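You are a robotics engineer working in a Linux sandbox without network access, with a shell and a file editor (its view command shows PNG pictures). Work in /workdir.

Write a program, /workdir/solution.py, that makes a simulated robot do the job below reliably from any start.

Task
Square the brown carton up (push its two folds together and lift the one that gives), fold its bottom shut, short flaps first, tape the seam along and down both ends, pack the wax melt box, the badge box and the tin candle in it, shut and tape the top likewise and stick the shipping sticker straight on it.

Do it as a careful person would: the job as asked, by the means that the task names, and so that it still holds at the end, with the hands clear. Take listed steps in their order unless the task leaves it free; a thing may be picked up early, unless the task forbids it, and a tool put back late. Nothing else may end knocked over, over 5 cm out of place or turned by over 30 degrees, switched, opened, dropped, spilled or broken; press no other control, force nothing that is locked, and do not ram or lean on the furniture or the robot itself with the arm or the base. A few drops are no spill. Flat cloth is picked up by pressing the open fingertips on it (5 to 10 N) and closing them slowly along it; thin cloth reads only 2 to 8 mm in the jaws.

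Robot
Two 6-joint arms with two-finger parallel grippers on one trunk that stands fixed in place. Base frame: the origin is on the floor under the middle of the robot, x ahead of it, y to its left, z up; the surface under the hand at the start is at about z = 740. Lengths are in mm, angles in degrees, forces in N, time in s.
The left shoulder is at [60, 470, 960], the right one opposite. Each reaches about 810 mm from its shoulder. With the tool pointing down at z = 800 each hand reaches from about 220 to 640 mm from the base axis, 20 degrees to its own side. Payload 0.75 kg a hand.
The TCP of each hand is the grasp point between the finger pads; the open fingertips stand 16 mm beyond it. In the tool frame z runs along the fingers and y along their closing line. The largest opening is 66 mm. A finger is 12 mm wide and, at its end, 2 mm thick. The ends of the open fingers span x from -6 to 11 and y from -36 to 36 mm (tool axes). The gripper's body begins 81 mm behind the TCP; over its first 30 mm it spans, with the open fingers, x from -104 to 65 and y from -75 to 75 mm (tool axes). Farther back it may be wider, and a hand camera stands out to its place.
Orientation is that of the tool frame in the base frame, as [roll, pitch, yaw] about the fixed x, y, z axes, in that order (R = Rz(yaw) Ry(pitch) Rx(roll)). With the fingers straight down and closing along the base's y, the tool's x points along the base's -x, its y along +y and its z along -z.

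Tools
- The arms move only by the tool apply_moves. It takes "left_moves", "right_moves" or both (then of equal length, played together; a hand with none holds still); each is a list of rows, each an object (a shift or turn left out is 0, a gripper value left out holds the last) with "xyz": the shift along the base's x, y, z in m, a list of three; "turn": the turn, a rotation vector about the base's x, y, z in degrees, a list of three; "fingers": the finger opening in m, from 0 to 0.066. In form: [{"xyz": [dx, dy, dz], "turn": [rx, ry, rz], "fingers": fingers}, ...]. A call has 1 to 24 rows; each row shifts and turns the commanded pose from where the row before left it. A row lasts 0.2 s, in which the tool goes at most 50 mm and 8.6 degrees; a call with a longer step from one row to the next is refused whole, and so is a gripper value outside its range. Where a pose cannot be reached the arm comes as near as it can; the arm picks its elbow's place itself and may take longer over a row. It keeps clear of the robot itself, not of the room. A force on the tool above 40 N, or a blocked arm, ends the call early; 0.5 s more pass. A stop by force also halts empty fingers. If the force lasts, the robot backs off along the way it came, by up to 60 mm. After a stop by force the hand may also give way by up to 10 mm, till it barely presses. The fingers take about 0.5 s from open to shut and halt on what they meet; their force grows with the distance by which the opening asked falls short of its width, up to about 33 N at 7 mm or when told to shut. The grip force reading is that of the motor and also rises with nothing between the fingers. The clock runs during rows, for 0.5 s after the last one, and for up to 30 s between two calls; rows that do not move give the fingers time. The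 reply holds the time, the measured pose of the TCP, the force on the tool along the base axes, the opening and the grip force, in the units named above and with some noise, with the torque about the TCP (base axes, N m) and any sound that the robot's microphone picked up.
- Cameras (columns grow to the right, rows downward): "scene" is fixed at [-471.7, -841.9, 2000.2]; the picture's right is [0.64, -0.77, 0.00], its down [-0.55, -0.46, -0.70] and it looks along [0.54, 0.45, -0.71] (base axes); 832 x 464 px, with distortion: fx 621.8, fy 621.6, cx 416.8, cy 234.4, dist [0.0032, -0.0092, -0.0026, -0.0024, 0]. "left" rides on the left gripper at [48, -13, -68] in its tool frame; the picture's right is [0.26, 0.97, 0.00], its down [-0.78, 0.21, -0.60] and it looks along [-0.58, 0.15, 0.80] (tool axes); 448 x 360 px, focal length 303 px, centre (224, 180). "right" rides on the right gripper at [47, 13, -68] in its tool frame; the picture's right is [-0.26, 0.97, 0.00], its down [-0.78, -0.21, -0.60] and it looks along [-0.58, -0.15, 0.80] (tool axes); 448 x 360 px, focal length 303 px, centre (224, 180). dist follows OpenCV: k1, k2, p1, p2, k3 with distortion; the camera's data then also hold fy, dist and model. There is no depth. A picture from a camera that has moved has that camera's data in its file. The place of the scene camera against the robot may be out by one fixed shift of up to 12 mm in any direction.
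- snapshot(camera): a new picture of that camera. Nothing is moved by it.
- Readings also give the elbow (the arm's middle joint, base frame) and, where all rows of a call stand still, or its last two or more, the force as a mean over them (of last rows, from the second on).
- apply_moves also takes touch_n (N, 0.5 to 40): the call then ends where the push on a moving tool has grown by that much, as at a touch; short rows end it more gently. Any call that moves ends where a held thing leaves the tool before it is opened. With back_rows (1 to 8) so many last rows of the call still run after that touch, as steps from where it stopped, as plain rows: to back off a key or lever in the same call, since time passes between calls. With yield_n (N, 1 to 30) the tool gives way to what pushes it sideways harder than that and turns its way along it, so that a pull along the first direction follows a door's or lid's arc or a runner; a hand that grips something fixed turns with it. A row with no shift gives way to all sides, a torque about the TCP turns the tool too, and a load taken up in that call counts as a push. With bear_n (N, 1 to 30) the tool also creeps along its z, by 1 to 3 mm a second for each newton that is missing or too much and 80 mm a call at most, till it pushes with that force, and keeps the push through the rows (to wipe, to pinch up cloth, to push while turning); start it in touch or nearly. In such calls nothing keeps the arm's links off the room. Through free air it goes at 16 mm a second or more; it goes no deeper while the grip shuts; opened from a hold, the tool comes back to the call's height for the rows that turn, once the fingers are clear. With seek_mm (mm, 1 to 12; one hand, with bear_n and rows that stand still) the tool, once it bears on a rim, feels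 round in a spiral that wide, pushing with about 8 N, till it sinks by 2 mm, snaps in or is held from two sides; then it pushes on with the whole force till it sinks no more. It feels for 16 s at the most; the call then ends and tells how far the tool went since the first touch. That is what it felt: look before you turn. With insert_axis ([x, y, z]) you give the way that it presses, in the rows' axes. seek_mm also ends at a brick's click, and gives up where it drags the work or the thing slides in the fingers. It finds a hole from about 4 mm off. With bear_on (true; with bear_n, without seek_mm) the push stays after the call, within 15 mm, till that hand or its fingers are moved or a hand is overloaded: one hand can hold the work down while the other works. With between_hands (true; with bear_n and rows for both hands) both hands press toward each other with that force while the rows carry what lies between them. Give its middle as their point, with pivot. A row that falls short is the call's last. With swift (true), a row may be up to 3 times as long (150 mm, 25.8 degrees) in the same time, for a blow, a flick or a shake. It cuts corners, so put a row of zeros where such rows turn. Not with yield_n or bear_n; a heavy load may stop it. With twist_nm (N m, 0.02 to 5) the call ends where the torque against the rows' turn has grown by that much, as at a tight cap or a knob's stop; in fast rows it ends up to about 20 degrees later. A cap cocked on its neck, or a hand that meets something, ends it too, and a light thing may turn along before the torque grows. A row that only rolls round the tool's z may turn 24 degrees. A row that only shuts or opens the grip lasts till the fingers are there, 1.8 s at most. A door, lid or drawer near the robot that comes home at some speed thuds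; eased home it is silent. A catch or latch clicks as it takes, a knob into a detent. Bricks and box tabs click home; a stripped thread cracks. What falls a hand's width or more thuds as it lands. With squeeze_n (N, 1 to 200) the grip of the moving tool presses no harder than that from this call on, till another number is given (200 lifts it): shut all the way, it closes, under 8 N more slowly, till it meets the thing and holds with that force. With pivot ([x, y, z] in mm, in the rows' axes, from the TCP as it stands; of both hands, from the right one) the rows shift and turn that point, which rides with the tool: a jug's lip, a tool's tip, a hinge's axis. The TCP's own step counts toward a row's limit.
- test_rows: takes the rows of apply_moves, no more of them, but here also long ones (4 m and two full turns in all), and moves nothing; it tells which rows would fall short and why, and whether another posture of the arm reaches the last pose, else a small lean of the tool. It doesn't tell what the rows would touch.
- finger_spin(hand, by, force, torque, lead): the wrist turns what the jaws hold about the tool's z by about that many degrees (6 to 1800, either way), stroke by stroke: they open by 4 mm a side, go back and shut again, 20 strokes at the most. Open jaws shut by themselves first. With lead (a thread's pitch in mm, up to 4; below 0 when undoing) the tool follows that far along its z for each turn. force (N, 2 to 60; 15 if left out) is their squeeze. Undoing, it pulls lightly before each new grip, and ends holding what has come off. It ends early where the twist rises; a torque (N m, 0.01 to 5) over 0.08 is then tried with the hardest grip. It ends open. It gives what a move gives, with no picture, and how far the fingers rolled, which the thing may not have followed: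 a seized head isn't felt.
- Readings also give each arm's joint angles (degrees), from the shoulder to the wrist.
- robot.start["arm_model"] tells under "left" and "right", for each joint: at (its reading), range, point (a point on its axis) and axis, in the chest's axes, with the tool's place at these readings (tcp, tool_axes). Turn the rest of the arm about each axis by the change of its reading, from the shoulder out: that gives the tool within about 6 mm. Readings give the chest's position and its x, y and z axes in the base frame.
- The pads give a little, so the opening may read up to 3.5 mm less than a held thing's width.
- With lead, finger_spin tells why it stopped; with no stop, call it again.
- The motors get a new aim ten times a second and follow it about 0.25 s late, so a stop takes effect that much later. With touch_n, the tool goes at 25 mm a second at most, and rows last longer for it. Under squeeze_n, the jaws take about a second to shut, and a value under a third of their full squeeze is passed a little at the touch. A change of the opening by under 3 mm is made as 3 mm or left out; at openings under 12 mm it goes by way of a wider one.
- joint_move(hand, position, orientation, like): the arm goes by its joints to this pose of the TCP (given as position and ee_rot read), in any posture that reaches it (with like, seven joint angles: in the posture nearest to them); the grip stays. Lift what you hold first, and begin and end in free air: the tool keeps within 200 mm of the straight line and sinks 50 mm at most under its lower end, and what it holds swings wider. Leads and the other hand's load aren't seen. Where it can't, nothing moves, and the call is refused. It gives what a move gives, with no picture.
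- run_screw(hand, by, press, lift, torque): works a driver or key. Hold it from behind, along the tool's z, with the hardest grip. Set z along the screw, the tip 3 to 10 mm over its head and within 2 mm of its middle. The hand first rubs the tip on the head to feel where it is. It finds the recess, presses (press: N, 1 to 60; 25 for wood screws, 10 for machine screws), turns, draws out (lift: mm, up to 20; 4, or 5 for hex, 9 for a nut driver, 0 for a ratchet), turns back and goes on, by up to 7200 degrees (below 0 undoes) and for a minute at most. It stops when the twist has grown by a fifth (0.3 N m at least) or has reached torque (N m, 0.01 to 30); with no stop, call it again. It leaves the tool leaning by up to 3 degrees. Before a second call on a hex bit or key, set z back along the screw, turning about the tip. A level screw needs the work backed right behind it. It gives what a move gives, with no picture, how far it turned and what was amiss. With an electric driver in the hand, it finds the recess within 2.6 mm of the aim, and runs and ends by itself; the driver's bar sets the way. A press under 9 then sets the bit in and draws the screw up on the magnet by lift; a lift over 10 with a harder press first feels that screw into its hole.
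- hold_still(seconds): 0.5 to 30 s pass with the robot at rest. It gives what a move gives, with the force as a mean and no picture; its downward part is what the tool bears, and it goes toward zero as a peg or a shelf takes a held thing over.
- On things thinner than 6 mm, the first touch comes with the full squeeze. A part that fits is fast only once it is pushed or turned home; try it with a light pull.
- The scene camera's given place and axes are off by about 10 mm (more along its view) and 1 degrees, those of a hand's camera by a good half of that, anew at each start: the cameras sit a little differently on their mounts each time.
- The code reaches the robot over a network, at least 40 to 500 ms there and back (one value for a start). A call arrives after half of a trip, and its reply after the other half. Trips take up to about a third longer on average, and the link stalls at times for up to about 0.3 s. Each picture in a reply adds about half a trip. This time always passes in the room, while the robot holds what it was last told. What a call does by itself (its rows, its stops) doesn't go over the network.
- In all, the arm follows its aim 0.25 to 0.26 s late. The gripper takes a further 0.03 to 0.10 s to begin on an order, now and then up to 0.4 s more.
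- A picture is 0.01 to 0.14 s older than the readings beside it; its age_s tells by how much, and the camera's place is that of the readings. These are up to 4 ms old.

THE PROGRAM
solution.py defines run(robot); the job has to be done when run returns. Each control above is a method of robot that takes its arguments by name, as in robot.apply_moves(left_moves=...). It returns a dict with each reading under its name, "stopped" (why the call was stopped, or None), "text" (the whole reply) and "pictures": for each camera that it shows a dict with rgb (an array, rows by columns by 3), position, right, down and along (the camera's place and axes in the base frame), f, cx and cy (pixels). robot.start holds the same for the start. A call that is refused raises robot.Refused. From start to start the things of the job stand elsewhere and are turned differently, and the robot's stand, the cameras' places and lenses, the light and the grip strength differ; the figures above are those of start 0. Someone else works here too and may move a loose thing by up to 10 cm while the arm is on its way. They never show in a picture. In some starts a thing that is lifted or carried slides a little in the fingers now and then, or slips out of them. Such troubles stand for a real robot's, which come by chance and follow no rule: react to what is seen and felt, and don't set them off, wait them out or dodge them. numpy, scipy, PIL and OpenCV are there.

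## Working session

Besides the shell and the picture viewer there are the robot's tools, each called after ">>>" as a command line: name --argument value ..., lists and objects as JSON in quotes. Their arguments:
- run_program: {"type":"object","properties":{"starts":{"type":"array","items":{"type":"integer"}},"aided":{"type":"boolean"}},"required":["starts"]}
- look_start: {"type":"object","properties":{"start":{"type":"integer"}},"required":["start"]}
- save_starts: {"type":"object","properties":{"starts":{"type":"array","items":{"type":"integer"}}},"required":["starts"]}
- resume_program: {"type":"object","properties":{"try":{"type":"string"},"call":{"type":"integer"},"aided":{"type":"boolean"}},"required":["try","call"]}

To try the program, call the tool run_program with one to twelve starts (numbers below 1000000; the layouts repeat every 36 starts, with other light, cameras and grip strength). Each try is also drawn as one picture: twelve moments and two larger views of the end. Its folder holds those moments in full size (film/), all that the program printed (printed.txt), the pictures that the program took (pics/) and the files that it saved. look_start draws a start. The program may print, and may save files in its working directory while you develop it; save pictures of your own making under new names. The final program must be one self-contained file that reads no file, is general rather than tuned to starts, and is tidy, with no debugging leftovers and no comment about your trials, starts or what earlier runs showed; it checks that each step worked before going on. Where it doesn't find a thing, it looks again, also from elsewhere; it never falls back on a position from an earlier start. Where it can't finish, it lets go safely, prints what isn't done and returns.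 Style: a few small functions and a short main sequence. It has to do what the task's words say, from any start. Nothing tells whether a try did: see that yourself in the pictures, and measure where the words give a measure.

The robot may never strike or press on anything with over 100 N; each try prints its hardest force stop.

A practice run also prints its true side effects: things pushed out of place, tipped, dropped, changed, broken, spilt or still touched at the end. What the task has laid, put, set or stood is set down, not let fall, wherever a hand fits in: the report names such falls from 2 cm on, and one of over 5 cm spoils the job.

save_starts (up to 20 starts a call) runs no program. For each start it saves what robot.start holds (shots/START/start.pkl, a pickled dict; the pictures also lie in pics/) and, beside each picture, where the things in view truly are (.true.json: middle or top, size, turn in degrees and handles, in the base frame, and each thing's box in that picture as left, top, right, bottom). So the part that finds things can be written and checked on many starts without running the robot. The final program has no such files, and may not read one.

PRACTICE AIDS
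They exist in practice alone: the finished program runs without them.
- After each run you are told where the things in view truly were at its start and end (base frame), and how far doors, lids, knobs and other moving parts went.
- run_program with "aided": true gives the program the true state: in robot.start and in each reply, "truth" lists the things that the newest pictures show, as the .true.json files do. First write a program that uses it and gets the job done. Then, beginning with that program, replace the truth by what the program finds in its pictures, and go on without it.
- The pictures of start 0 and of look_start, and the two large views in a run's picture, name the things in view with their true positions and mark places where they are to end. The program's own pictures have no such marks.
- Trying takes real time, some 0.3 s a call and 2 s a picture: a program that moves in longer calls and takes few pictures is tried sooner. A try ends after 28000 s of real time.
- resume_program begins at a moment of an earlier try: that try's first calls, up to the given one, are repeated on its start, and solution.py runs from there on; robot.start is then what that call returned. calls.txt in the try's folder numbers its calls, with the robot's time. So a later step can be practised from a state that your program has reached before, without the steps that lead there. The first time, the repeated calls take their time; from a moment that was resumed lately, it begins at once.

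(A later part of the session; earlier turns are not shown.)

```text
truly, at the start (base frame, mm): brown carton middle [341.0, -198.0, 742.0], turned -76.0 degrees; wax melt box middle [359.0, -6.0, 756.0], turned -37.0 degrees; brown carton inside top [298.0, -210.0, 818.0], turned -76.0 degrees; badge box middle [331.0, 99.0, 754.0], turned -168.0 degrees; tin candle middle [223.0, -14.0, 758.0], turned -96.0 degrees; shipping sticker middle [446.0, 142.0, 815.0], turned -72.0 degrees; brown carton back wall middle [378.0, -344.0, 751.0], turned to 178.0 degrees (shut 90.0, open 0.0); brown carton back top flap middle [464.0, -321.0, 751.0], turned to 0.0 degrees (shut 90.0, open 0.0); brown carton back bottom flap middle [292.0, -366.0, 751.0], turned to 0.0 degrees (shut 90.0, open 0.0); brown carton left wall middle [333.0, -169.0, 748.0], turned to 2.0 degrees (shut 90.0, open 0.0); brown carton front top flap middle [427.0, -176.0, 742.0], turned to 0.0 degrees (shut 90.0, open 0.0); brown carton front bottom flap middle [255.0, -221.0, 742.0], turned to 0.0 degrees (shut 90.0, open 0.0); brown carton left top flap middle [416.0, -148.0, 748.0], turned to 0.0 degrees (shut 90.0, open 0.0); brown carton left bottom flap middle [251.0, -190.0, 748.0], turned to 0.0 degrees (shut 90.0, open 0.0); label feeder middle [470.0, 150.0, 777.0], turned -72.0 degrees; leaflet middle [698.0, -257.0, 873.0], turned -90.0 degrees
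truly, at the end (base frame, mm): shipping sticker middle [382.0, -78.0, 845.0], turned -90.0 degrees; red tape gun middle [371.0, -628.0, 769.0], turned 10.0 degrees; label feeder middle [470.0, 150.0, 777.0], turned -72.0 degrees; brown carton back top flap middle [365.0, -72.0, 843.0], turned to 90.3 degrees (shut 90.0, open 0.0); brown carton back wall middle [366.0, -33.0, 792.0], turned to 91.8 degrees (shut 90.0, open 0.0); brown carton right top flap middle [298.0, -108.0, 839.0], turned to 90.0 degrees (shut 90.0, open 0.0); brown carton left top flap middle [436.0, -112.0, 839.0], turned to 90.0 degrees (shut 90.0, open 0.0); brown carton front top flap middle [368.0, -149.0, 843.0], turned to 90.2 degrees (shut 90.0, open 0.0); brown carton right wall middle [260.0, -108.0, 792.0], turned to 88.2 degrees (shut 90.0, open 0.0); brown carton left wall middle [474.0, -112.0, 792.0], turned to 88.2 degrees (shut 90.0, open 0.0)
truly, parts that move: brown carton back wall turns from 90 (shut) to 0 (open) degrees: 178 at the start, 46.2 to 178 on the way, 91.8 at the end; brown carton back top flap turns from 90 (shut) to 0 (open) degrees: 0 at the start, -68.9 to 90.3 on the way, 90.3 at the end; brown carton back bottom flap turns from 90 (shut) to 0 (open) degrees: 0 at the start, -13.6 to 90.3 on the way, 90 at the end; brown carton left wall turns from 90 (shut) to 0 (open) degrees: 2 at the start, 2 to 133.8 on the way, 88.2 at the end; brown carton front top flap turns from 90 (shut) to 0 (open) degrees: 0 at the start, -67.9 to 90.3 on the way, 90.2 at the end; brown carton front bottom flap turns from 90 (shut) to 0 (open) degrees: 0 at the start, 0 to 90.3 on the way, 90 at the end; brown carton left top flap turns from 90 (shut) to 0 (open) degrees: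 0 at the start, 0 to 141.1 on the way, 90 at the end; brown carton left bottom flap turns from 90 (shut) to 0 (open) degrees: 0 at the start, 0 to 144.5 on the way, 89.7 at the end
The carton is packed, taped and labelled.

start 1016: the program ran to its end; ended at 862 s after 583 calls; force stops 0; side effects: none; picture: runs/103_start1016/film.png
truly, at the start (base frame, mm): brown carton middle [281.0, -246.0, 742.0], turned -84.0 degrees; wax melt box middle [231.0, -18.0, 756.0], turned -91.0 degrees; brown carton inside top [237.0, -250.0, 818.0], turned -84.0 degrees; badge box middle [350.0, 1.0, 754.0], turned -128.0 degrees; tin candle middle [363.0, 107.0, 758.0], turned -67.0 degrees; shipping sticker middle [471.0, -11.0, 815.0], turned -96.0 degrees; brown carton back wall middle [298.0, -395.0, 751.0], turned to 178.0 degrees (shut 90.0, open 0.0); brown carton back top flap middle [386.0, -385.0, 751.0], turned to 0.0 degrees (shut 90.0, open 0.0); brown carton left wall middle [278.0, -216.0, 748.0], turned to 2.0 degrees (shut 90.0, open 0.0); brown carton front top flap middle [370.0, -236.0, 742.0], turned to 0.0 degrees (shut 90.0, open 0.0); brown carton left top flap middle [362.0, -206.0, 748.0], turned to 0.0 degrees (shut 90.0, open 0.0); brown carton back bottom flap middle [209.0, -404.0, 751.0], turned to 0.0 degrees (shut 90.0, open 0.0); brown carton front bottom flap middle [193.0, -255.0, 742.0], turned to 0.0 degrees (shut 90.0, open 0.0); brown carton left bottom flap middle [194.0, -225.0, 748.0], turned to 0.0 degrees (shut 90.0, open 0.0); label feeder middle [497.0, -14.0, 777.0], turned -96.0 degrees; red tape gun middle [334.0, -598.0, 769.0], turned 23.0 degrees
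truly, at the end (base frame, mm): brown carton middle [252.0, -115.0, 866.0], turned -62.0 degrees; wax melt box middle [268.0, 187.0, 756.0], turned -1.0 degrees; brown carton inside top [320.0, -79.0, 911.0], turned -62.0 degrees; tin candle middle [372.0, 186.0, 758.0], turned 91.0 degrees; shipping sticker middle [471.0, -11.0, 815.0], turned -96.0 degrees; brown carton right bottom flap middle [376.0, -224.0, 951.0], turned to -0.2 degrees (shut 90.0, open 0.0); brown carton right wall middle [376.0, -223.0, 866.0], turned to 50.9 degrees (shut 90.0, open 0.0); brown carton back bottom flap middle [402.0, -143.0, 955.0], turned to 0.8 degrees (shut 90.0, open 0.0); brown carton left bottom flap middle [279.0, -33.0, 951.0], turned to -0.6 degrees (shut 90.0, open 0.0); brown carton front bottom flap middle [252.0, -115.0, 955.0], turned to -1.4 degrees (shut 90.0, open 0.0); brown carton left wall middle [279.0, -34.0, 866.0], turned to 50.9 degrees (shut 90.0, open 0.0); brown carton back wall middle [403.0, -142.0, 866.0], turned to 129.1 degrees (shut 90.0, open 0.0); brown carton right top flap middle [376.0, -224.0, 782.0], turned to -0.4 degrees (shut 90.0, open 0.0); brown carton left top flap middle [279.0, -33.0, 782.0], turned to -1.1 degrees (shut 90.0, open 0.0); brown carton back top flap middle [402.0, -143.0, 778.0], turned to 1.7 degrees (shut 90.0, open 0.0); red tape gun middle [415.0, -646.0, 769.0], turned 6.0 degrees
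truly, parts that move: brown carton back wall turns from 90 (shut) to 0 (open) degrees: 178 at the start, 48 to 178 on the way, 129.1 at the end; brown carton back top flap turns from 90 (shut) to 0 (open) degrees: 0 at the start, -0.8 to 4 on the way, 1.7 at the end; brown carton left wall turns from 90 (shut) to 0 (open) degrees: 2 at the start, 2 to 132 on the way, 50.9 at the end; brown carton front top flap turns from 90 (shut) to 0 (open) degrees: 0 at the start, -3.9 to 11.1 on the way, -1.2 at the end; brown carton left top flap turns from 90 (shut) to 0 (open) degrees: 0 at the start, -1.2 to 0 on the way, -1.1 at the end; brown carton back bottom flap turns from 90 (shut) to 0 (open) degrees: 0 at the start, -12.7 to 2.1 on the way, 0.8 at the end; brown carton front bottom flap turns from 90 (shut) to 0 (open) degrees: 0 at the start, -3.2 to 13.6 on the way, -1.4 at the end; brown carton left bottom flap turns from 90 (shut) to 0 (open) degrees: 0 at the start, -6.6 to 5.5 on the way, -0.6 at the end
Stopped, as repeated tries did not work. Not done: folding the bottom shut, taping the bottom, turning the carton over, opening the top out, packing the goods, folding the top shut, taping the top, sticking the sticker on, putting the tape gun back.

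start 1017: the program ran to its end; ended at 1340 s after 848 calls; force stops 0; side effects: none; picture: runs/103_start1017/film.png
truly, at the start (base frame, mm): brown carton middle [384.0, -265.0, 742.0], turned -57.0 degrees; wax melt box middle [256.0, -58.0, 756.0], turned 140.0 degrees; brown carton inside top [347.0, -290.0, 818.0], turned -57.0 degrees; badge box middle [369.0, 148.0, 754.0], turned 106.0 degrees; tin candle middle [551.0, -142.0, 758.0], turned -18.0 degrees; shipping sticker middle [482.0, 53.0, 815.0], turned -74.0 degrees; brown carton left bottom flap middle [296.0, -287.0, 748.0], turned to 0.0 degrees (shut 90.0, open 0.0); brown carton front bottom flap middle [310.0, -314.0, 742.0], turned to 0.0 degrees (shut 90.0, open 0.0); brown carton left wall middle [367.0, -240.0, 748.0], turned to 2.0 degrees (shut 90.0, open 0.0); brown carton back bottom flap middle [392.0, -439.0, 751.0], turned to 0.0 degrees (shut 90.0, open 0.0); brown carton back wall middle [467.0, -390.0, 751.0], turned to 178.0 degrees (shut 90.0, open 0.0); brown carton left top flap middle [438.0, -193.0, 748.0], turned to 0.0 degrees (shut 90.0, open 0.0); brown carton front top flap middle [458.0, -216.0, 742.0], turned to 0.0 degrees (shut 90.0, open 0.0); brown carton back top flap middle [541.0, -341.0, 751.0], turned to 0.0 degrees (shut 90.0, open 0.0); label feeder middle [507.0, 61.0, 777.0], turned -74.0 degrees; red tape gun middle [402.0, -680.0, 769.0], turned -16.0 degrees
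truly, at the end (base frame, mm): brown carton middle [371.0, -185.0, 792.0], turned -180.0 degrees; shipping sticker middle [384.0, -79.0, 845.0], turned -90.0 degrees; red tape gun middle [405.0, -675.0, 769.0], turned -16.0 degrees; brown carton back top flap middle [367.0, -69.0, 843.0], turned to 90.3 degrees (shut 90.0, open 0.0); brown carton back wall middle [367.0, -31.0, 792.0], turned to 91.3 degrees (shut 90.0, open 0.0); label feeder middle [507.0, 61.0, 777.0], turned -74.0 degrees; brown carton right top flap middle [300.0, -108.0, 839.0], turned to 90.0 degrees (shut 90.0, open 0.0); brown carton left top flap middle [437.0, -109.0, 839.0], turned to 90.0 degrees (shut 90.0, open 0.0); brown carton front top flap middle [370.0, -147.0, 843.0], turned to 90.2 degrees (shut 90.0, open 0.0); brown carton right wall middle [262.0, -109.0, 792.0], turned to 88.7 degrees (shut 90.0, open 0.0); brown carton left wall middle [476.0, -107.0, 792.0], turned to 88.7 degrees (shut 90.0, open 0.0)
truly, parts that move: brown carton left bottom flap turns from 90 (shut) to 0 (open) degrees: 0 at the start, 0 to 145 on the way, 89.7 at the end; brown carton front bottom flap turns from 90 (shut) to 0 (open) degrees: 0 at the start, -1.7 to 90.3 on the way, 90 at the end; brown carton left wall turns from 90 (shut) to 0 (open) degrees: 2 at the start, 2 to 133.2 on the way, 88.7 at the end; brown carton back bottom flap turns from 90 (shut) to 0 (open) degrees: 0 at the start, -13.5 to 90.3 on the way, 90 at the end; brown carton back wall turns from 90 (shut) to 0 (open) degrees: 178 at the start, 46.8 to 178 on the way, 91.3 at the end; brown carton left top flap turns from 90 (shut) to 0 (open) degrees: 0 at the start, 0 to 141.1 on the way, 90 at the end; brown carton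 front top flap turns from 90 (shut) to 0 (open) degrees: 0 at the start, -69.6 to 90.3 on the way, 90.2 at the end; brown carton back top flap turns from 90 (shut) to 0 (open) degrees: 0 at the start, -67.1 to 90.3 on the way, 90.3 at the end
The carton is packed, taped and labelled.

start 1018: the program ran to its end; ended at 1183 s after 705 calls; force stops 0; side effects: none; picture: runs/103_start1018/film.png
truly, at the start (base frame, mm): brown carton middle [311.0, -70.0, 742.0], turned -83.0 degrees; wax melt box middle [373.0, 304.0, 756.0], turned -124.0 degrees; brown carton inside top [266.0, -75.0, 818.0], turned -83.0 degrees; badge box middle [290.0, 162.0, 754.0], turned 60.0 degrees; tin candle middle [398.0, 138.0, 758.0], turned -4.0 degrees; shipping sticker middle [553.0, 149.0, 815.0], turned -91.0 degrees; brown carton left wall middle [307.0, -40.0, 748.0], turned to 2.0 degrees (shut 90.0, open 0.0); brown carton left bottom flap middle [223.0, -50.0, 748.0], turned to 0.0 degrees (shut 90.0, open 0.0); brown carton front bottom flap middle [222.0, -81.0, 742.0], turned to 0.0 degrees (shut 90.0, open 0.0); brown carton left top flap middle [391.0, -29.0, 748.0], turned to 0.0 degrees (shut 90.0, open 0.0); label feeder middle [579.0, 148.0, 777.0], turned -91.0 degrees; brown carton front top flap middle [399.0, -58.0, 742.0], turned to 0.0 degrees (shut 90.0, open 0.0); brown carton back wall middle [329.0, -218.0, 751.0], turned to 178.0 degrees (shut 90.0, open 0.0); brown carton back bottom flap middle [241.0, -229.0, 751.0], turned to 0.0 degrees (shut 90.0, open 0.0); brown carton back top flap middle [418.0, -207.0, 751.0], turned to 0.0 degrees (shut 90.0, open 0.0)
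truly, at the end (base frame, mm): brown carton middle [370.0, -171.0, 792.0], turned 177.0 degrees; shipping sticker middle [392.0, -66.0, 846.0], turned -92.0 degrees; red tape gun middle [423.0, -510.0, 769.0], turned 30.0 degrees; brown carton front top flap middle [372.0, -133.0, 843.0], turned to 90.2 degrees (shut 90.0, open 0.0); brown carton back top flap middle [374.0, -55.0, 843.0], turned to 90.3 degrees (shut 90.0, open 0.0); brown carton back wall middle [376.0, -17.0, 792.0], turned to 91.0 degrees (shut 90.0, open 0.0); brown carton left top flap middle [442.0, -98.0, 839.0], turned to 90.0 degrees (shut 90.0, open 0.0); brown carton right top flap middle [304.0, -90.0, 839.0], turned to 90.0 degrees (shut 90.0, open 0.0); label feeder middle [579.0, 148.0, 777.0], turned -91.0 degrees; brown carton left wall middle [480.0, -100.0, 792.0], turned to 89.0 degrees (shut 90.0, open 0.0); brown carton right wall middle [266.0, -88.0, 792.0], turned to 89.0 degrees (shut 90.0, open 0.0); brown carton back bottom flap middle [374.0, -55.0, 742.0], turned to 90.0 degrees (shut 90.0, open 0.0)
truly, parts that move: brown carton left wall turns from 90 (shut) to 0 (open) degrees: 2 at the start, 2 to 134.4 on the way, 89 at the end; brown carton left bottom flap turns from 90 (shut) to 0 (open) degrees: 0 at the start, 0 to 144.3 on the way, 89.7 at the end; brown carton front bottom flap turns from 90 (shut) to 0 (open) degrees: 0 at the start, -0.2 to 90.1 on the way, 90 at the end; brown carton left top flap turns from 90 (shut) to 0 (open) degrees: 0 at the start, 0 to 140.4 on the way, 90 at the end; brown carton front top flap turns from 90 (shut) to 0 (open) degrees: 0 at the start, -68.6 to 90.3 on the way, 90.2 at the end; brown carton back wall turns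 from 90 (shut) to 0 (open) degrees: 178 at the start, 45.6 to 178 on the way, 91 at the end; brown carton back bottom flap turns from 90 (shut) to 0 (open) degrees: 0 at the start, -12.8 to 90.4 on the way, 90 at the end; brown carton back top flap turns from 90 (shut) to 0 (open) degrees: 0 at the start, -67.2 to 90.3 on the way, 90.3 at the end
The carton is packed, taped and labelled.

start 1019: the program ran to its end; ended at 1239 s after 739 calls; force stops 0; side effects: none; picture: runs/103_start1019/film.png
truly, at the start (base frame, mm): brown carton middle [435.0, -78.0, 742.0], turned -103.0 degrees; wax melt box middle [535.0, 113.0, 756.0], turned -17.0 degrees; brown carton inside top [391.0, -69.0, 818.0], turned -103.0 degrees; badge box middle [332.0, 128.0, 754.0], turned -79.0 degrees; tin candle middle [256.0, 244.0, 758.0], turned -15.0 degrees; shipping sticker middle [438.0, 294.0, 815.0], turned -95.0 degrees; label feeder middle [463.0, 291.0, 777.0], turned -95.0 degrees; brown carton left bottom flap middle [358.0, -31.0, 748.0], turned to 0.0 degrees (shut 90.0, open 0.0); brown carton front bottom flap middle [348.0, -59.0, 742.0], turned to 0.0 degrees (shut 90.0, open 0.0); brown carton left wall middle [441.0, -49.0, 748.0], turned to 2.0 degrees (shut 90.0, open 0.0); brown carton back bottom flap middle [315.0, -205.0, 751.0], turned to 0.0 degrees (shut 90.0, open 0.0); brown carton back wall middle [402.0, -225.0, 751.0], turned to 178.0 degrees (shut 90.0, open 0.0); brown carton left top flap middle [524.0, -67.0, 748.0], turned to 0.0 degrees (shut 90.0, open 0.0); brown carton front top flap middle [521.0, -98.0, 742.0], turned to 0.0 degrees (shut 90.0, open 0.0); brown carton back top flap middle [489.0, -244.0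, 751.0], turned to 0.0 degrees (shut 90.0, open 0.0); leaflet middle [741.0, -51.0, 873.0], turned -99.0 degrees
truly, at the end (base frame, mm): shipping sticker middle [389.0, -68.0, 845.0], turned -92.0 degrees; red tape gun middle [485.0, -474.0, 769.0], turned -4.0 degrees; label feeder middle [463.0, 291.0, 777.0], turned -95.0 degrees; brown carton front top flap middle [370.0, -134.0, 843.0], turned to 90.2 degrees (shut 90.0, open 0.0); brown carton back top flap middle [370.0, -57.0, 843.0], turned to 90.3 degrees (shut 90.0, open 0.0); brown carton back wall middle [372.0, -19.0, 792.0], turned to 91.1 degrees (shut 90.0, open 0.0); brown carton left top flap middle [439.0, -99.0, 839.0], turned to 90.0 degrees (shut 90.0, open 0.0); brown carton right top flap middle [302.0, -93.0, 839.0], turned to 90.0 degrees (shut 90.0, open 0.0); brown carton left wall middle [477.0, -99.0, 792.0], turned to 88.9 degrees (shut 90.0, open 0.0); brown carton right wall middle [264.0, -92.0, 792.0], turned to 88.9 degrees (shut 90.0, open 0.0); brown carton back bottom flap middle [370.0, -57.0, 742.0], turned to 90.0 degrees (shut 90.0, open 0.0)
truly, parts that move: brown carton left bottom flap turns from 90 (shut) to 0 (open) degrees: 0 at the start, 0 to 144.6 on the way, 89.7 at the end; brown carton front bottom flap turns from 90 (shut) to 0 (open) degrees: 0 at the start, 0 to 90.3 on the way, 90 at the end; brown carton left wall turns from 90 (shut) to 0 (open) degrees: 2 at the start, 2 to 134.1 on the way, 88.9 at the end; brown carton back bottom flap turns from 90 (shut) to 0 (open) degrees: 0 at the start, -13.1 to 90.3 on the way, 90 at the end; brown carton back wall turns from 90 (shut) to 0 (open) degrees: 178 at the start, 45.9 to 178 on the way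, 91.1 at the end; brown carton left top flap turns from 90 (shut) to 0 (open) degrees: 0 at the start, 0 to 138.8 on the way, 90 at the end; brown carton front top flap turns from 90 (shut) to 0 (open) degrees: 0 at the start, -68.4 to 90.3 on the way, 90.2 at the end; brown carton back top flap turns from 90 (shut) to 0 (open) degrees: 0 at the start, -67.1 to 90.3 on the way, 90.3 at the end
The carton is packed, taped and labelled.

start 1020: the program ran to its end; ended at 1229 s after 754 calls; force stops 0; side effects: none; picture: runs/103_start1020/film.png
truly, at the start (base frame, mm): brown carton middle [469.0, -55.0, 742.0], turned -90.0 degrees; wax melt box middle [452.0, 148.0, 756.0], turned -135.0 degrees; brown carton inside top [424.0, -55.0, 818.0], turned -90.0 degrees; badge box middle [344.0, 294.0, 754.0], turned 158.0 degrees; tin candle middle [348.0, 196.0, 758.0], turned 111.0 degrees; shipping sticker middle [554.0, 240.0, 815.0], turned -90.0 degrees; brown carton front bottom flap middle [380.0, -55.0, 742.0], turned to 0.0 degrees (shut 90.0, open 0.0); brown carton left bottom flap middle [384.0, -25.0, 748.0], turned to 0.0 degrees (shut 90.0, open 0.0); brown carton back bottom flap middle [380.0, -205.0, 751.0], turned to 0.0 degrees (shut 90.0, open 0.0); brown carton left wall middle [469.0, -25.0, 748.0], turned to 2.0 degrees (shut 90.0, open 0.0); brown carton back wall middle [469.0, -205.0, 751.0], turned to 178.0 degrees (shut 90.0, open 0.0); brown carton left top flap middle [554.0, -25.0, 748.0], turned to 0.0 degrees (shut 90.0, open 0.0); brown carton front top flap middle [558.0, -55.0, 742.0], turned to 0.0 degrees (shut 90.0, open 0.0); brown carton back top flap middle [558.0, -205.0, 751.0], turned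 to 0.0 degrees (shut 90.0, open 0.0); label feeder middle [580.0, 240.0, 777.0], turned -90.0 degrees
truly, at the end (base frame, mm): shipping sticker middle [382.0, -70.0, 846.0], turned -91.0 degrees; red tape gun middle [479.0, -465.0, 769.0], turned 11.0 degrees; brown carton front top flap middle [365.0, -140.0, 843.0], turned to 90.2 degrees (shut 90.0, open 0.0); brown carton back top flap middle [364.0, -63.0, 843.0], turned to 90.3 degrees (shut 90.0, open 0.0); brown carton back wall middle [366.0, -25.0, 792.0], turned to 91.7 degrees (shut 90.0, open 0.0); brown carton left top flap middle [433.0, -105.0, 839.0], turned to 90.0 degrees (shut 90.0, open 0.0); brown carton right top flap middle [296.0, -98.0, 839.0], turned to 90.0 degrees (shut 90.0, open 0.0); label feeder middle [580.0, 240.0, 777.0], turned -90.0 degrees; brown carton left wall middle [472.0, -106.0, 792.0], turned to 88.3 degrees (shut 90.0, open 0.0); brown carton right wall middle [258.0, -97.0, 792.0], turned to 88.3 degrees (shut 90.0, open 0.0); brown carton back bottom flap middle [364.0, -63.0, 742.0], turned to 90.0 degrees (shut 90.0, open 0.0)
truly, parts that move: brown carton front bottom flap turns from 90 (shut) to 0 (open) degrees: 0 at the start, 0 to 90.2 on the way, 90 at the end; brown carton left bottom flap turns from 90 (shut) to 0 (open) degrees: 0 at the start, 0 to 144.3 on the way, 89.7 at the end; brown carton back bottom flap turns from 90 (shut) to 0 (open) degrees: 0 at the start, -8.4 to 90.4 on the way, 90 at the end; brown carton left wall turns from 90 (shut) to 0 (open) degrees: 2 at the start, 2 to 134.8 on the way, 88.3 at the end; brown carton back wall turns from 90 (shut) to 0 (open) degrees: 178 at the start, 45.2 to 178 on the way, 91.7 at the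 end; brown carton left top flap turns from 90 (shut) to 0 (open) degrees: 0 at the start, 0 to 141.1 on the way, 90 at the end; brown carton front top flap turns from 90 (shut) to 0 (open) degrees: 0 at the start, -69.6 to 90.3 on the way, 90.2 at the end; brown carton back top flap turns from 90 (shut) to 0 (open) degrees: 0 at the start, -68.7 to 90.3 on the way, 90.3 at the end
The carton is packed, taped and labelled.

start 1021: the program ran to its end; ended at 1414 s after 807 calls; force stops 0; side effects: none; picture: runs/103_start1021/film.png
truly, at the start (base frame, mm): brown carton middle [367.0, -212.0, 742.0], turned -113.0 degrees; wax melt box middle [371.0, -26.0, 756.0], turned -81.0 degrees; brown carton inside top [326.0, -195.0, 818.0], turned -113.0 degrees; badge box middle [269.0, 108.0, 754.0], turned 114.0 degrees; tin candle middle [261.0, -5.0, 758.0], turned -42.0 degrees; shipping sticker middle [510.0, 2.0, 815.0], turned -88.0 degrees; brown carton back top flap middle [392.0, -384.0, 751.0], turned to 0.0 degrees (shut 90.0, open 0.0); brown carton right top flap middle [377.0, -411.0, 744.0], turned to -0.0 degrees (shut 90.0, open 0.0); brown carton back wall middle [310.0, -350.0, 751.0], turned to 178.0 degrees (shut 90.0, open 0.0); brown carton right wall middle [298.0, -378.0, 744.0], turned to 2.0 degrees (shut 90.0, open 0.0); brown carton front top flap middle [449.0, -246.0, 742.0], turned to 0.0 degrees (shut 90.0, open 0.0); brown carton left top flap middle [457.0, -217.0, 748.0], turned to 0.0 degrees (shut 90.0, open 0.0); red tape gun middle [443.0, -577.0, 769.0], turned 20.0 degrees; brown carton left wall middle [379.0, -184.0, 748.0], turned to 2.0 degrees (shut 90.0, open 0.0); brown carton back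 bottom flap middle [228.0, -316.0, 751.0], turned to 0.0 degrees (shut 90.0, open 0.0); brown carton right bottom flap middle [220.0, -346.0, 744.0], turned to -0.0 degrees (shut 90.0, open 0.0)
truly, at the end (base frame, mm): brown carton middle [366.0, -226.0, 792.0], turned 179.0 degrees; shipping sticker middle [379.0, -123.0, 845.0], turned -92.0 degrees; red tape gun middle [445.0, -578.0, 769.0], turned 18.0 degrees; brown carton front top flap middle [367.0, -188.0, 843.0], turned to 90.2 degrees (shut 90.0, open 0.0); brown carton left top flap middle [436.0, -151.0, 839.0], turned to 90.0 degrees (shut 90.0, open 0.0); brown carton back top flap middle [367.0, -111.0, 843.0], turned to 90.3 degrees (shut 90.0, open 0.0); brown carton back wall middle [368.0, -72.0, 792.0], turned to 90.7 degrees (shut 90.0, open 0.0); brown carton right top flap middle [298.0, -148.0, 839.0], turned to 90.0 degrees (shut 90.0, open 0.0); label feeder middle [536.0, 4.0, 777.0], turned -88.0 degrees; brown carton left wall middle [474.0, -151.0, 792.0], turned to 89.3 degrees (shut 90.0, open 0.0); brown carton right wall middle [260.0, -147.0, 792.0], turned to 89.3 degrees (shut 90.0, open 0.0)
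truly, parts that move: brown carton back top flap turns from 90 (shut) to 0 (open) degrees: 0 at the start, -66.8 to 90.3 on the way, 90.3 at the end; brown carton right top flap turns from 90 (shut) to 0 (open) degrees: -0 at the start, -0 to 144.5 on the way, 90 at the end; brown carton back wall turns from 90 (shut) to 0 (open) degrees: 178 at the start, 46.2 to 178 on the way, 90.7 at the end; brown carton right wall turns from 90 (shut) to 0 (open) degrees: 2 at the start, 2 to 133.8 on the way, 89.3 at the end; brown carton front top flap turns from 90 (shut) to 0 (open) degrees: 0 at the start, -68.5 to 90.3 on the way, 90.2 at the end; brown carton left top flap turns from 90 (shut) to 0 (open) degrees: 0 at the start, 0 to 139.1 on the way, 90 at the end; brown carton left wall turns from 90 (shut) to 0 (open) degrees: 2 at the start, 2 to 133.8 on the way, 89.3 at the end; brown carton back bottom flap turns from 90 (shut) to 0 (open) degrees: 0 at the start, -10.6 to 90.4 on the way, 90 at the end
The carton is packed, taped and labelled.

start 1022: the program ran to its end; ended at 1468 s after 786 calls; force stops 0; side effects: none; picture: runs/103_start1022/film.png
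truly, at the start (base frame, mm): wax melt box middle [255.0, 391.0, 756.0], turned -18.0 degrees; brown carton inside top [338.0, -22.0, 818.0], turned -89.0 degrees; badge box middle [329.0, 142.0, 754.0], turned 151.0 degrees; tin candle middle [302.0, 262.0, 758.0], turned 171.0 degrees; shipping sticker middle [459.0, 232.0, 815.0], turned -61.0 degrees; label feeder middle [481.0, 244.0, 777.0], turned -61.0 degrees; brown carton left bottom flap middle [297.0, 7.0, 748.0], turned to 0.0 degrees (shut 90.0, open 0.0); brown carton front bottom flap middle [294.0, -23.0, 742.0], turned to 0.0 degrees (shut 90.0, open 0.0); brown carton left wall middle [382.0, 9.0, 748.0], turned to 2.0 degrees (shut 90.0, open 0.0); brown carton back bottom flap middle [297.0, -173.0, 751.0], turned to 0.0 degrees (shut 90.0, open 0.0); brown carton back wall middle [386.0, -171.0, 751.0], turned to 178.0 degrees (shut 90.0, open 0.0); brown carton left top flap middle [467.0, 11.0, 748.0], turned to 0.0 degrees (shut 90.0, open 0.0); brown carton front top flap middle [472.0, -19.0, 742.0], turned to 0.0 degrees (shut 90.0, open 0.0); brown carton back top flap middle [475.0, -169.0, 751.0], turned to 0.0 degrees (shut 90.0, open 0.0)
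truly, at the end (base frame, mm): brown carton middle [380.0, -181.0, 792.0], turned -179.0 degrees; shipping sticker middle [390.0, -69.0, 846.0], turned -89.0 degrees; red tape gun middle [444.0, -397.0, 769.0], turned 24.0 degrees; brown carton front top flap middle [379.0, -143.0, 843.0], turned to 90.2 degrees (shut 90.0, open 0.0); label feeder middle [481.0, 244.0, 777.0], turned -61.0 degrees; brown carton back top flap middle [375.0, -66.0, 843.0], turned to 90.3 degrees (shut 90.0, open 0.0); brown carton back wall middle [375.0, -27.0, 792.0], turned to 91.0 degrees (shut 90.0, open 0.0); brown carton left top flap middle [446.0, -103.0, 839.0], turned to 90.0 degrees (shut 90.0, open 0.0); brown carton right top flap middle [309.0, -105.0, 839.0], turned to 90.0 degrees (shut 90.0, open 0.0); brown carton left wall middle [484.0, -102.0, 792.0], turned to 89.0 degrees (shut 90.0, open 0.0); brown carton right wall middle [270.0, -106.0, 792.0], turned to 89.0 degrees (shut 90.0, open 0.0)
truly, parts that move: brown carton left bottom flap turns from 90 (shut) to 0 (open) degrees: 0 at the start, 0 to 142.6 on the way, 89.7 at the end; brown carton front bottom flap turns from 90 (shut) to 0 (open) degrees: 0 at the start, 0 to 90 on the way, 90 at the end; brown carton left wall turns from 90 (shut) to 0 (open) degrees: 2 at the start, 2 to 134.3 on the way, 89 at the end; brown carton back bottom flap turns from 90 (shut) to 0 (open) degrees: 0 at the start, -10.1 to 90.3 on the way, 90 at the end; brown carton back wall turns from 90 (shut) to 0 (open) degrees: 178 at the start, 45.7 to 178 on the way, 91 at the end; brown carton left top flap turns from 90 (shut) to 0 (open) degrees: 0 at the start, 0 to 139 on the way, 90 at the end; brown carton front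 top flap turns from 90 (shut) to 0 (open) degrees: 0 at the start, -68.1 to 90.3 on the way, 90.2 at the end; brown carton back top flap turns from 90 (shut) to 0 (open) degrees: 0 at the start, -64.9 to 90.3 on the way, 90.3 at the end
The carton is packed, taped and labelled.

start 1023: the program ran to its end; ended at 1242 s after 738 calls; force stops 0; side effects: none; picture: runs/103_start1023/film.png
truly, at the start (base frame, mm): brown carton middle [420.0, -110.0, 742.0], turned -67.0 degrees; wax melt box middle [483.0, 145.0, 756.0], turned -74.0 degrees; brown carton inside top [379.0, -128.0, 818.0], turned -67.0 degrees; badge box middle [383.0, 142.0, 754.0], turned -103.0 degrees; tin candle middle [537.0, 324.0, 758.0], turned 15.0 degrees; shipping sticker middle [630.0, 154.0, 815.0], turned -74.0 degrees; brown carton left bottom flap middle [330.0, -116.0, 748.0], turned to 0.0 degrees (shut 90.0, open 0.0); brown carton front bottom flap middle [338.0, -145.0, 742.0], turned to 0.0 degrees (shut 90.0, open 0.0); brown carton left wall middle [408.0, -82.0, 748.0], turned to 2.0 degrees (shut 90.0, open 0.0); brown carton back bottom flap middle [397.0, -283.0, 751.0], turned to 0.0 degrees (shut 90.0, open 0.0); brown carton left top flap middle [486.0, -49.0, 748.0], turned to 0.0 degrees (shut 90.0, open 0.0); brown carton back wall middle [479.0, -248.0, 751.0], turned to 178.0 degrees (shut 90.0, open 0.0); brown carton front top flap middle [501.0, -75.0, 742.0], turned to 0.0 degrees (shut 90.0, open 0.0); brown carton back top flap middle [560.0, -213.0, 751.0], turned to 0.0 degrees (shut 90.0, open 0.0)
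truly, at the end (base frame, mm): brown carton middle [371.0, -189.0, 792.0], turned 178.0 degrees; shipping sticker middle [388.0, -81.0, 845.0], turned -92.0 degrees; red tape gun middle [501.0, -500.0, 769.0], turned 1.0 degrees; brown carton back top flap middle [371.0, -73.0, 843.0], turned to 90.3 degrees (shut 90.0, open 0.0); brown carton front top flap middle [373.0, -151.0, 843.0], turned to 90.2 degrees (shut 90.0, open 0.0); brown carton back wall middle [372.0, -35.0, 792.0], turned to 91.4 degrees (shut 90.0, open 0.0); brown carton right top flap middle [303.0, -109.0, 839.0], turned to 90.0 degrees (shut 90.0, open 0.0); brown carton left top flap middle [441.0, -115.0, 839.0], turned to 90.0 degrees (shut 90.0, open 0.0); brown carton left wall middle [479.0, -115.0, 792.0], turned to 88.6 degrees (shut 90.0, open 0.0); brown carton right wall middle [265.0, -109.0, 792.0], turned to 88.6 degrees (shut 90.0, open 0.0); brown carton back bottom flap middle [371.0, -73.0, 742.0], turned to 90.0 degrees (shut 90.0, open 0.0); label feeder middle [655.0, 161.0, 777.0], turned -74.0 degrees
truly, parts that move: brown carton left bottom flap turns from 90 (shut) to 0 (open) degrees: 0 at the start, 0 to 145 on the way, 89.7 at the end; brown carton front bottom flap turns from 90 (shut) to 0 (open) degrees: 0 at the start, -0.3 to 90.3 on the way, 90 at the end; brown carton left wall turns from 90 (shut) to 0 (open) degrees: 2 at the start, 2 to 134.7 on the way, 88.6 at the end; brown carton back bottom flap turns from 90 (shut) to 0 (open) degrees: 0 at the start, -8 to 90.3 on the way, 90 at the end; brown carton left top flap turns from 90 (shut) to 0 (open) degrees: 0 at the start, 0 to 141 on the way, 90 at the end; brown carton back wall turns from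 90 (shut) to 0 (open) degrees: 178 at the start, 45.3 to 178 on the way, 91.4 at the end; brown carton front top flap turns from 90 (shut) to 0 (open) degrees: 0 at the start, -70.3 to 90.3 on the way, 90.2 at the end; brown carton back top flap turns from 90 (shut) to 0 (open) degrees: 0 at the start, -66 to 90.3 on the way, 90.3 at the end
The carton is packed, taped and labelled.
```

```bash
cd /workdir; cat tools/proof.py; python3 tools/proof.py 103 1012 1013 1014 1015 1017 1018
```

```text
import sys,glob,os,json,cv2,numpy as np
# usage: proof.py RUN start start ...  -> one row per start: bottom near end, far end, goods, top near end, far end, sticker
num=lambda f:int(os.path.basename(f).split('_')[0])
rows=[]; W,H=250,200
def crop(f,P,size):
    j=json.load(open(f[:-4]+'.json')); i=cv2.imread(f)
    d=np.array(P)-j['position']; z=d@j['along']; u=j['cx']+j['f']*(d@j['right'])/z; v=j['cy']+j['f']*(d@j['down'])/z
    k=W/(size*j['f']/z); M=np.array([[k,0,W/2-k*u],[0,k,H/2-k*v]])
    o=cv2.warpAffine(i,M,(W,H),flags=cv2.INTER_CUBIC); cv2.putText(o,os.path.basename(f)[:-4],(3,H-5),0,0.4,(0,255,255),1); return o
for s in sys.argv[2:]:
    run=f'/workdir/runs/{sys.argv[1]}_start{s}'; fs=sorted(glob.glob(run+'/pics/*.png'),key=num)
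    J=[(f,json.load(open(f[:-4]+'.json'))) for f in fs]
    near=[(f,j) for f,j in J if 'left' in f and j['position'][0]<190 and j['position'][1]<40]
    far=[(f,j) for f,j in J if 'right' in f and j['position'][0]>540 and j['along'][0]<-.2]
    inside=[f for f,j in J if 'left' in f and j['along'][2]<-.95 and j['position'][1]<-20 and 1060<j['position'][2]<1105 and j['position'][0]<350]
    hi=lambda L:[f for f,j in L if j['position'][2]>1040]; lo=lambda L:[f for f,j in L if j['position'][2]<=1040]
    left=[f for f,j in J if 'left' in f]
    cells=[(hi(near),(330,-110,900),330),(hi(far),(410,-110,900),330),(inside,(312,-65,780),250),(lo(near),(330,-110,825),330),(lo(far),(410,-110,825),330),(left,(372,-108,845),300)]
    if True:
        # the last left picture that looks at the carton from its home side
        c=[f for f,j in J if 'left' in f and abs(j['position'][1]-260)<25 and j['along'][1]<-.5]; cells[-1]=(c,(372,-108,835),300)
    row=[crop(L[-1],P,z) if L else np.zeros((H,W,3),np.uint8) for L,P,z in cells]
    cv2.putText(row[0],s,(3,18),0,0.6,(0,0,255),2); rows.append(np.hstack(row))
cv2.imwrite('/workdir/view/a.png',np.vstack(rows))
```

```bash
cd /workdir && cat src/p7_carton.py
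```

```text
# ---------------------------------------------------------------- erecting the carton

SETTING_TIME = 15
OVERBEND = 129
DEEPEST = {"inverted": 150, "upright": 143}
SQUARING_PLACES = [(375 - 5 * k, -280 - 11 * k, -90) for k in range(6)] + [(340, -346, -90)]
STANDING_PLACES = [(345 - 10 * k, -120 - 5 * k, -62) for k in range(4)]
PACKING_PLACES = [(315 - x, -60 - y, -62) for y in (0, 10, 20, 30) for x in (0, 12)]
SEALING_PLACES = [(370 - k, -110 - 12 * k, -1) for k in range(6)]


def push_back(job, place):
    """For a carton that has come up but sprung away: the right fingertips push it back by its upper fold."""
    rig, arm, carton, u = job.rig, job.rig.right, job.carton, job.carton.u
    distance = place[1] + 75 * (1 - cosd(carton.skew)) - carton.y
    if distance < 30:
        return True
    fold = Pose(carton.at(108 + 75 * cosd(carton.skew), 0, 150 * sind(carton.skew) - 15), frame(leaning(u, 15), -carton.w), OPEN)
    path = [fold.moved(along * u + up * UP) for along, up in ((25, 70), (25, 0), (-distance, 0), (25 - distance, 70))]
    job.approach({arm: path}, carton.put((*carton.at(-distance, 0, 0)[:2], carton.angle)))
    rig.go(arm, *path[1:], step=15)
    rig.leave(arm)


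def slide_flat(job, tilts):
    """Draws the flat carton, under two pressing fingertips, to where both hands reach its folds.

    It turns along only if both fingertips bear on it, so each try tilts the hand a little differently.
    """
    rig, arm, carton, tilt = job.rig, job.rig.right, job.see_carton(), rotation(next(tilts) * X)

    def sheared(place):
        return Carton(place[0], place[1] + 128, place[2], 135).parts()

    place = job.clear_place(SQUARING_PLACES, sheared)
    if carton.skew > 45:
        return push_back(job, place)
    if any(carton.is_at(place + turn * UP, 14, 7.5) for turn in (0, 3)):
        return True
    aside = [carton.put((max(carton.x, 410), place[1], carton.angle))] if abs(wrap(carton.angle - place[2])) > 40 else []

    def path_at(along, across):
        way = [Pose(c.at(along, across, 6), frame(-UP, -c.w) @ tilt, OPEN) for c in [carton, *aside, carton.put(place)]]
        return [way[0].moved(above), *way, way[-1].moved(above)]

    above = (80 + 150 * sind(carton.skew)) * UP
    path = arm.easiest(itertools.starmap(path_at, ((30, -20), (80, -40), (125, -40), (-75, -30))))
    job.approach({arm: path}, carton.put(place))
    rig.go(arm, path[1].moved(10 * UP), step=20, free=carton.skew < 8)
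    rig.touch_table([arm])
    level = (arm.pose.p[2] - path[1].p[2]) * UP
    rig.go(arm, *[pose.moved(level).pushing(-10 * UP) for pose in path[1:-1]], step=20, turn=5)
    rig.go(arm, path[-2].moved(level), path[-1])
    rig.leave(arm)


def seat_on_folds(job, carton):
    """Sets the shut fingertips against both folds, each at the height of its crease, and pushes them together."""
    rig, (left, right), u = job.rig, job.rig.arms, carton.u
    corner = carton.at(-105 - 75 * cosd(carton.skew), 0, 0)
    folds = {left: corner - u, right: corner + 361 * u}
    rise = {left: 1.9 * UP, right: 6.5 * UP + 150 * (slope(u, carton.skew) - slope(u, 2)) * (carton.skew > 4)}

    def path_at(arm, lean):
        beside = Pose(folds[arm] - 13 * arm.side * u, frame(leaning(-arm.side * u, lean), arm.side * carton.w), 0)
        return [beside.moved(80 * UP).opened(OPEN), beside.moved(10 * UP)]

    paths = {arm: arm.easiest([path_at(arm, lean) for lean in (28, 32, 36, 41)]) for arm in rig.arms}
    job.approach(paths, carton.squared())
    job.guesses += [carton.squared(60), carton.squared(25)]
    rig.move({arm: [path[0].opened(0)] * 2 + path[1:] for arm, path in paths.items()}, free=True)
    heights = rig.touch_table(rig.arms)
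    seats = {arm: Pose(folds[arm] + (heights[arm] - TABLE) * UP + rise[arm], arm.goal.R) for arm in rig.arms}
    trim = {arm: ZERO for arm in rig.arms}
    for _ in range(4):
        rig.move({arm: [seat.moved(-16 * arm.side * u + 8 * UP), seat.moved(-8 * arm.side * u + trim[arm]),
                        seat.moved(trim[arm]).pushing(3 * arm.side * u)] for arm, seat in seats.items()}, step=5)
        errors = {arm: seat.p[2] - arm.pose.p[2] for arm, seat in seats.items()}
        if max(map(abs, errors.values())) < .8:
            break
        trim = {arm: trim[arm] + .7 * errors[arm] * UP for arm in rig.arms}
    seats = {arm: seat._replace(p=vec(*arm.pose.p[:2], arm.goal.p[2])) for arm, seat in seats.items()}
    rig.move({arm: [seat.pushing(np.interp(carton.skew, (8, 35), (19, 8)) * arm.side * u)] for arm, seat in seats.items()})
    return seats[left], seats[right]


def seat_on_roof(job, carton):
    """A carton that is nearly square needs no backing: the right fingertips press on its roof."""
    rig, arm = job.rig, job.rig.right
    seat = Pose(carton.at(70 + 75 * cosd(carton.skew), 0, 150 * sind(carton.skew) + 2 * BOARD), frame(-UP, -carton.w), 0)
    above = seat.moved(80 * UP)
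    job.approach({arm: [above.opened(OPEN), seat]}, carton.squared())
    rig.go(arm, *[above] * 4, seat.moved(15 * UP), free=True)
    rig.go(arm, seat.pushing(-5 * UP), step=5)
    return None, seat._replace(p=arm.pose.p)


def square_up(job):
    """Lifts the fold that gives while pushing both together, and on past square, since the creases spring back.

    The left hand backs the carton as long as there is room for it. The right one turns with the wall, so as not to
    slip off the fold, and presses the carton to the table.
    """
    job.repeat(slide_flat, itertools.cycle((0, 1.3, -1.3, 2.4, -2.4)), tries=10)
    rig, (left, right), carton = job.rig, job.rig.arms, job.carton
    if carton.skew > 82:
        return True
    stop, seat = (seat_on_folds if carton.skew < 65 else seat_on_roof)(job, carton)
    u, first = carton.u, carton.skew if carton.skew > 4 else 2
    pivot, length = seat.moved(-150 * slope(u, first)), 150
    turned = pivot._replace(R=frame(leaning(u, -25), -carton.w))
    for angle in [a for a in (6, 10, 16, *range(24, 113, 8), 122, OVERBEND) if a > first]:
        if angle == 96:
            rig.go(right, right.goal.moved(-2 * UP))
            if stop:
                back = ((0, 0), (8, 10), (20, 60), (90, 180))
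                rig.go(left, *[left.goal.pushing(ZERO).moved(-along * u + up * UP) for along, up in back])
        push = (np.interp(angle, (2, 35, 95, 130), (0, 2.5, 2.5, 5)) * slope(u, angle + 90)
                - np.interp(angle, (8, 35, 65, 85, 96, 104, 112, 130), (20, 12, 10, 16, 13, 8, 6, 4)) * slope(u, angle))
        hand = pivot.towards(turned, np.interp(angle, (20, 80), (0, 1)))
        paths = {right: [hand.moved(length * slope(u, angle)).pushing(push)]}
        if stop and angle < 90:
            ducked = stop.towards(stop._replace(R=frame(leaning(-u, 41), carton.w)), np.interp(angle, (30, 70), (0, 1)))
            paths[left] = [ducked.pushing(-(push @ u) * u - np.interp(angle, (10, 24), (0, 3)) * UP)]
        rig.move(paths, step=6)
        length -= .6 * right.lag @ slope(u, angle)
        if abs(length - 150) > 12:
            raise Trouble("the fold did not give")
    rig.wait(SETTING_TIME)
    back = [turned.moved((length + off) * slope(u, angle)) for angle, off in ((125, 2), (114, 5), (104, 10), (97, 20))]
    rig.go(right, *back, back[-1].moved(50 * UP), step=8)
    rig.leave(left, right)


def stand_on_end(job):
    """Pinches the bottom flap of the lying carton's roof and swings the carton up, to stand on its top flaps."""
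    rig, arm, carton = job.rig, job.rig.left, job.see_carton()
    if carton.stance == "inverted":
        return True

    def hanging(place):
        parts = Carton(*place, stance="inverted").parts()
        return parts + [part + 45 * heading(place[2] + 90) for part in parts]

    place = job.clear_place(STANDING_PLACES + [(315, y, -62) for y in (-150, -165, -180)], hanging)
    depth = 75 * sind(carton.skew) + BOARD / 2
    fingers = frame(vec(sind(50), 0, -cosd(50)), -X)

    def swing(part, lift):
        x, y, angle = carton[:3] + part * (vec(*place) - carton[:3])
        tilt = 90 * part
        body = on_table(x, y, angle, 126 * sind(tilt) + (depth + BOARD / 2) * cosd(tilt) + lift)
        pinch = vec(75 * cosd(carton.skew) - 28, depth + 6 * min(1, 5 * part), 102)
        return body.carry(Pose(ZERO, rotation((90 - tilt) * X))).carry(Pose(pinch, rotation(-max(7, 25 - tilt) * X) @ fingers))

    way = [swing(part, 20 * min(1, 3 * part)) for part in np.linspace(0, 1, 10)] + [swing(1, -1)]
    before = way[0].moved(-55 * way[0].R[:, 2]).opened(60)
    job.approach({arm: [before.moved(70 * UP), before, *way]}, Carton(*place, stance="inverted"))
    rig.go(arm, before, free=True)
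    rig.go(arm, way[0].opened(40), step=15)
    rig.take_hold(arm, BOARD)
    rig.go(arm, *way[1:-1], step=20, turn=6)
    rig.go(arm, way[-1], step=5)
    rig.grip(arm, 28)
    rig.go(arm, way[-1].moved(60 * UP), step=20)
    rig.leave(arm)


# ---------------------------------------------------------------- the flaps

def on_flap(carton, out, angle, radius, distance):
    """A point that far from the hinge and off the outer face of the upper flap on one side, bent in by the angle."""
    long = abs(out @ carton.w) > .5
    hinge = carton.pose.p + (HALF_WIDTH * out + LONG_HINGE * UP if long else HALF_LENGTH * out + SHORT_HINGE * UP)
    return hinge + radius * slope(out, angle + 90) + distance * slope(out, angle)


def drag(job, places):
    """Takes the carton by a long flap and draws it to the first of the places that is clear."""
    rig, carton = job.rig, job.see_carton()
    place = job.clear_place(places, lambda place: carton.put(place).parts())
    if carton.is_at(place, 12, 4):
        return True
    stops = [carton.put(carton[:3] + part * (vec(*place) - carton[:3])) for part in np.linspace(0, 1, 5)]
    for k in (1, 2, 3):
        shifts = [(*stops[k].at(0, -aside, 0)[:2], stops[k].angle) for aside in (0, 10, 20, 30)]
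        stops[k] = carton.put(job.clear_place(shifts, lambda place: carton.put(place).parts()))

    def way_with(arm, flap, tilt, side):
        fold = carton.left if flap > 0 else carton.right
        way = [Pose(on_flap(c, flap * c.w, fold, 52, 0) + 1.5 * tilt * c.u,
                    frame(-slope(flap * c.w, fold + 90) * cosd(tilt) - c.u * sind(tilt), side * c.u)) for c in stops]
        return arm, [way[0].moved(-60 * way[0].R[:, 2]).opened(30 if fold > 30 else 50), *way,
                     way[-1].moved(-50 * way[-1].R[:, 2])]

    ways = (way_with(arm, flap, tilt, side) for arm in rig.arms[::-1] for flap in (-1, 1)
            for tilt in (0, 20, 35) for side in (-1, 1))
    arm, path = choose(ways, lambda way: way[0].best_posture(way[1])[0] + 8 * (way[0] is rig.right), 12)
    job.approach({arm: path}, carton.put(place))
    rig.go(arm, path[1], step=20, free=True)
    rig.take_hold(arm, BOARD)
    rig.go(arm, *[pose.moved(3 * UP) for pose in path[1:-1]], path[-2], step=15, turn=5)
    rig.grip(arm, 40)
    rig.go(arm, path[-1], step=20)
    rig.leave(arm)


def bend(job, sides, first, last, stance, rolls, outcome):
    """Bends two opposite flaps at once, each with shut fingertips, and holds them till the creases have set.

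    stance(angle) gives the fingertips' distance from the hinge and the hand's lean.
    """
    rig, carton, way = job.rig, job.carton, np.sign(last - first)
    angles = np.linspace(first, last, int(abs(last - first) / 11) + 2)
    back = np.linspace(last, first + .3 * (last - first), 6)

    def path_with(out, roll, lower):
        def tip(angle, distance):
            radius, lean = stance(angle)
            axes = frame(leaning(out, lean + lower), -out) @ rotation(roll * UP)
            return Pose(on_flap(carton, out, angle, radius, way * distance), axes, 0)

        above = tip(first, 26).moved(70 * slope(out, min(first, 0) + 90)).opened(OPEN)
        return [above, tip(first, 26), *[tip(angle, 5) for angle in angles],
                *[tip(angle, 8) for angle in back], tip(back[-1], 8).moved(80 * UP)]

    paths = {arm: arm.easiest(path_with(out, roll, lower) for lower in (0, 5, 10) for roll in rolls)
             for arm, out in sides.items()}
    job.approach(paths, outcome)
    rig.move({arm: [path[0].opened(0)] * 3 + path[1:2] for arm, path in paths.items()}, step=25, free=True)
    if max(norm(arm.lag) for arm in sides) > 9:
        raise Trouble("a hand has landed on the carton")
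    extra = {arm: 0 for arm in sides}
    for k in [*range(len(angles)), len(angles) - 1]:
        inward = {arm: -way * slope(out, angles[k]) for arm, out in sides.items()}
        push = min(7, abs(angles[k] - first) / 2)
        rig.move({arm: [paths[arm][2 + k].pushing((push + extra[arm]) * inward[arm])] for arm in sides}, step=8)
        lags = {arm: arm.lag @ inward[arm] for arm in sides}
        extra = {arm: np.clip(extra[arm] + .3 * lags[arm], -4, 7) for arm in sides}
        if max(lags.values()) > 14:
            raise Trouble("a flap is jammed")
    rig.wait(SETTING_TIME)
    rig.move({arm: path[2 + len(angles):] for arm, path in paths.items()}, step=10)
    rig.leave(*sides)


def fold_short_flaps(job):
    """They go well past level, to spring back to about level; the hands are rolled to fit between the long flaps."""
    carton = job.see_carton()
    bend(job, {job.rig.left: -carton.u, job.rig.right: carton.u}, 0, DEEPEST[carton.stance],
         lambda angle: (np.interp(angle, (40, 80), (55, 42)), np.interp(angle, (70, 140), (35, 6))), (50, -50),
         carton._replace(near=88, far=88))
    return True


def fold_long_flaps(job):
    carton = job.see_carton()
    bend(job, {arm: arm.side * carton.w for arm in job.rig.arms}, min(carton.left, carton.right), 88,
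         lambda angle: (58, max(35, 14 - angle)), (0, 25, -25), carton._replace(left=52, right=52))


def shut_flaps(job, places):
    """Folds the short flaps at one of the places, then the long ones where they can be taped."""
    carton = job.see_carton()
    if min(carton.left, carton.right) > 44:
        return True
    if max(carton.left, carton.right) < 30:
        job.repeat(drag, places)
        job.repeat(fold_short_flaps)
    job.repeat(drag, SEALING_PLACES)
    fold_long_flaps(job)
```

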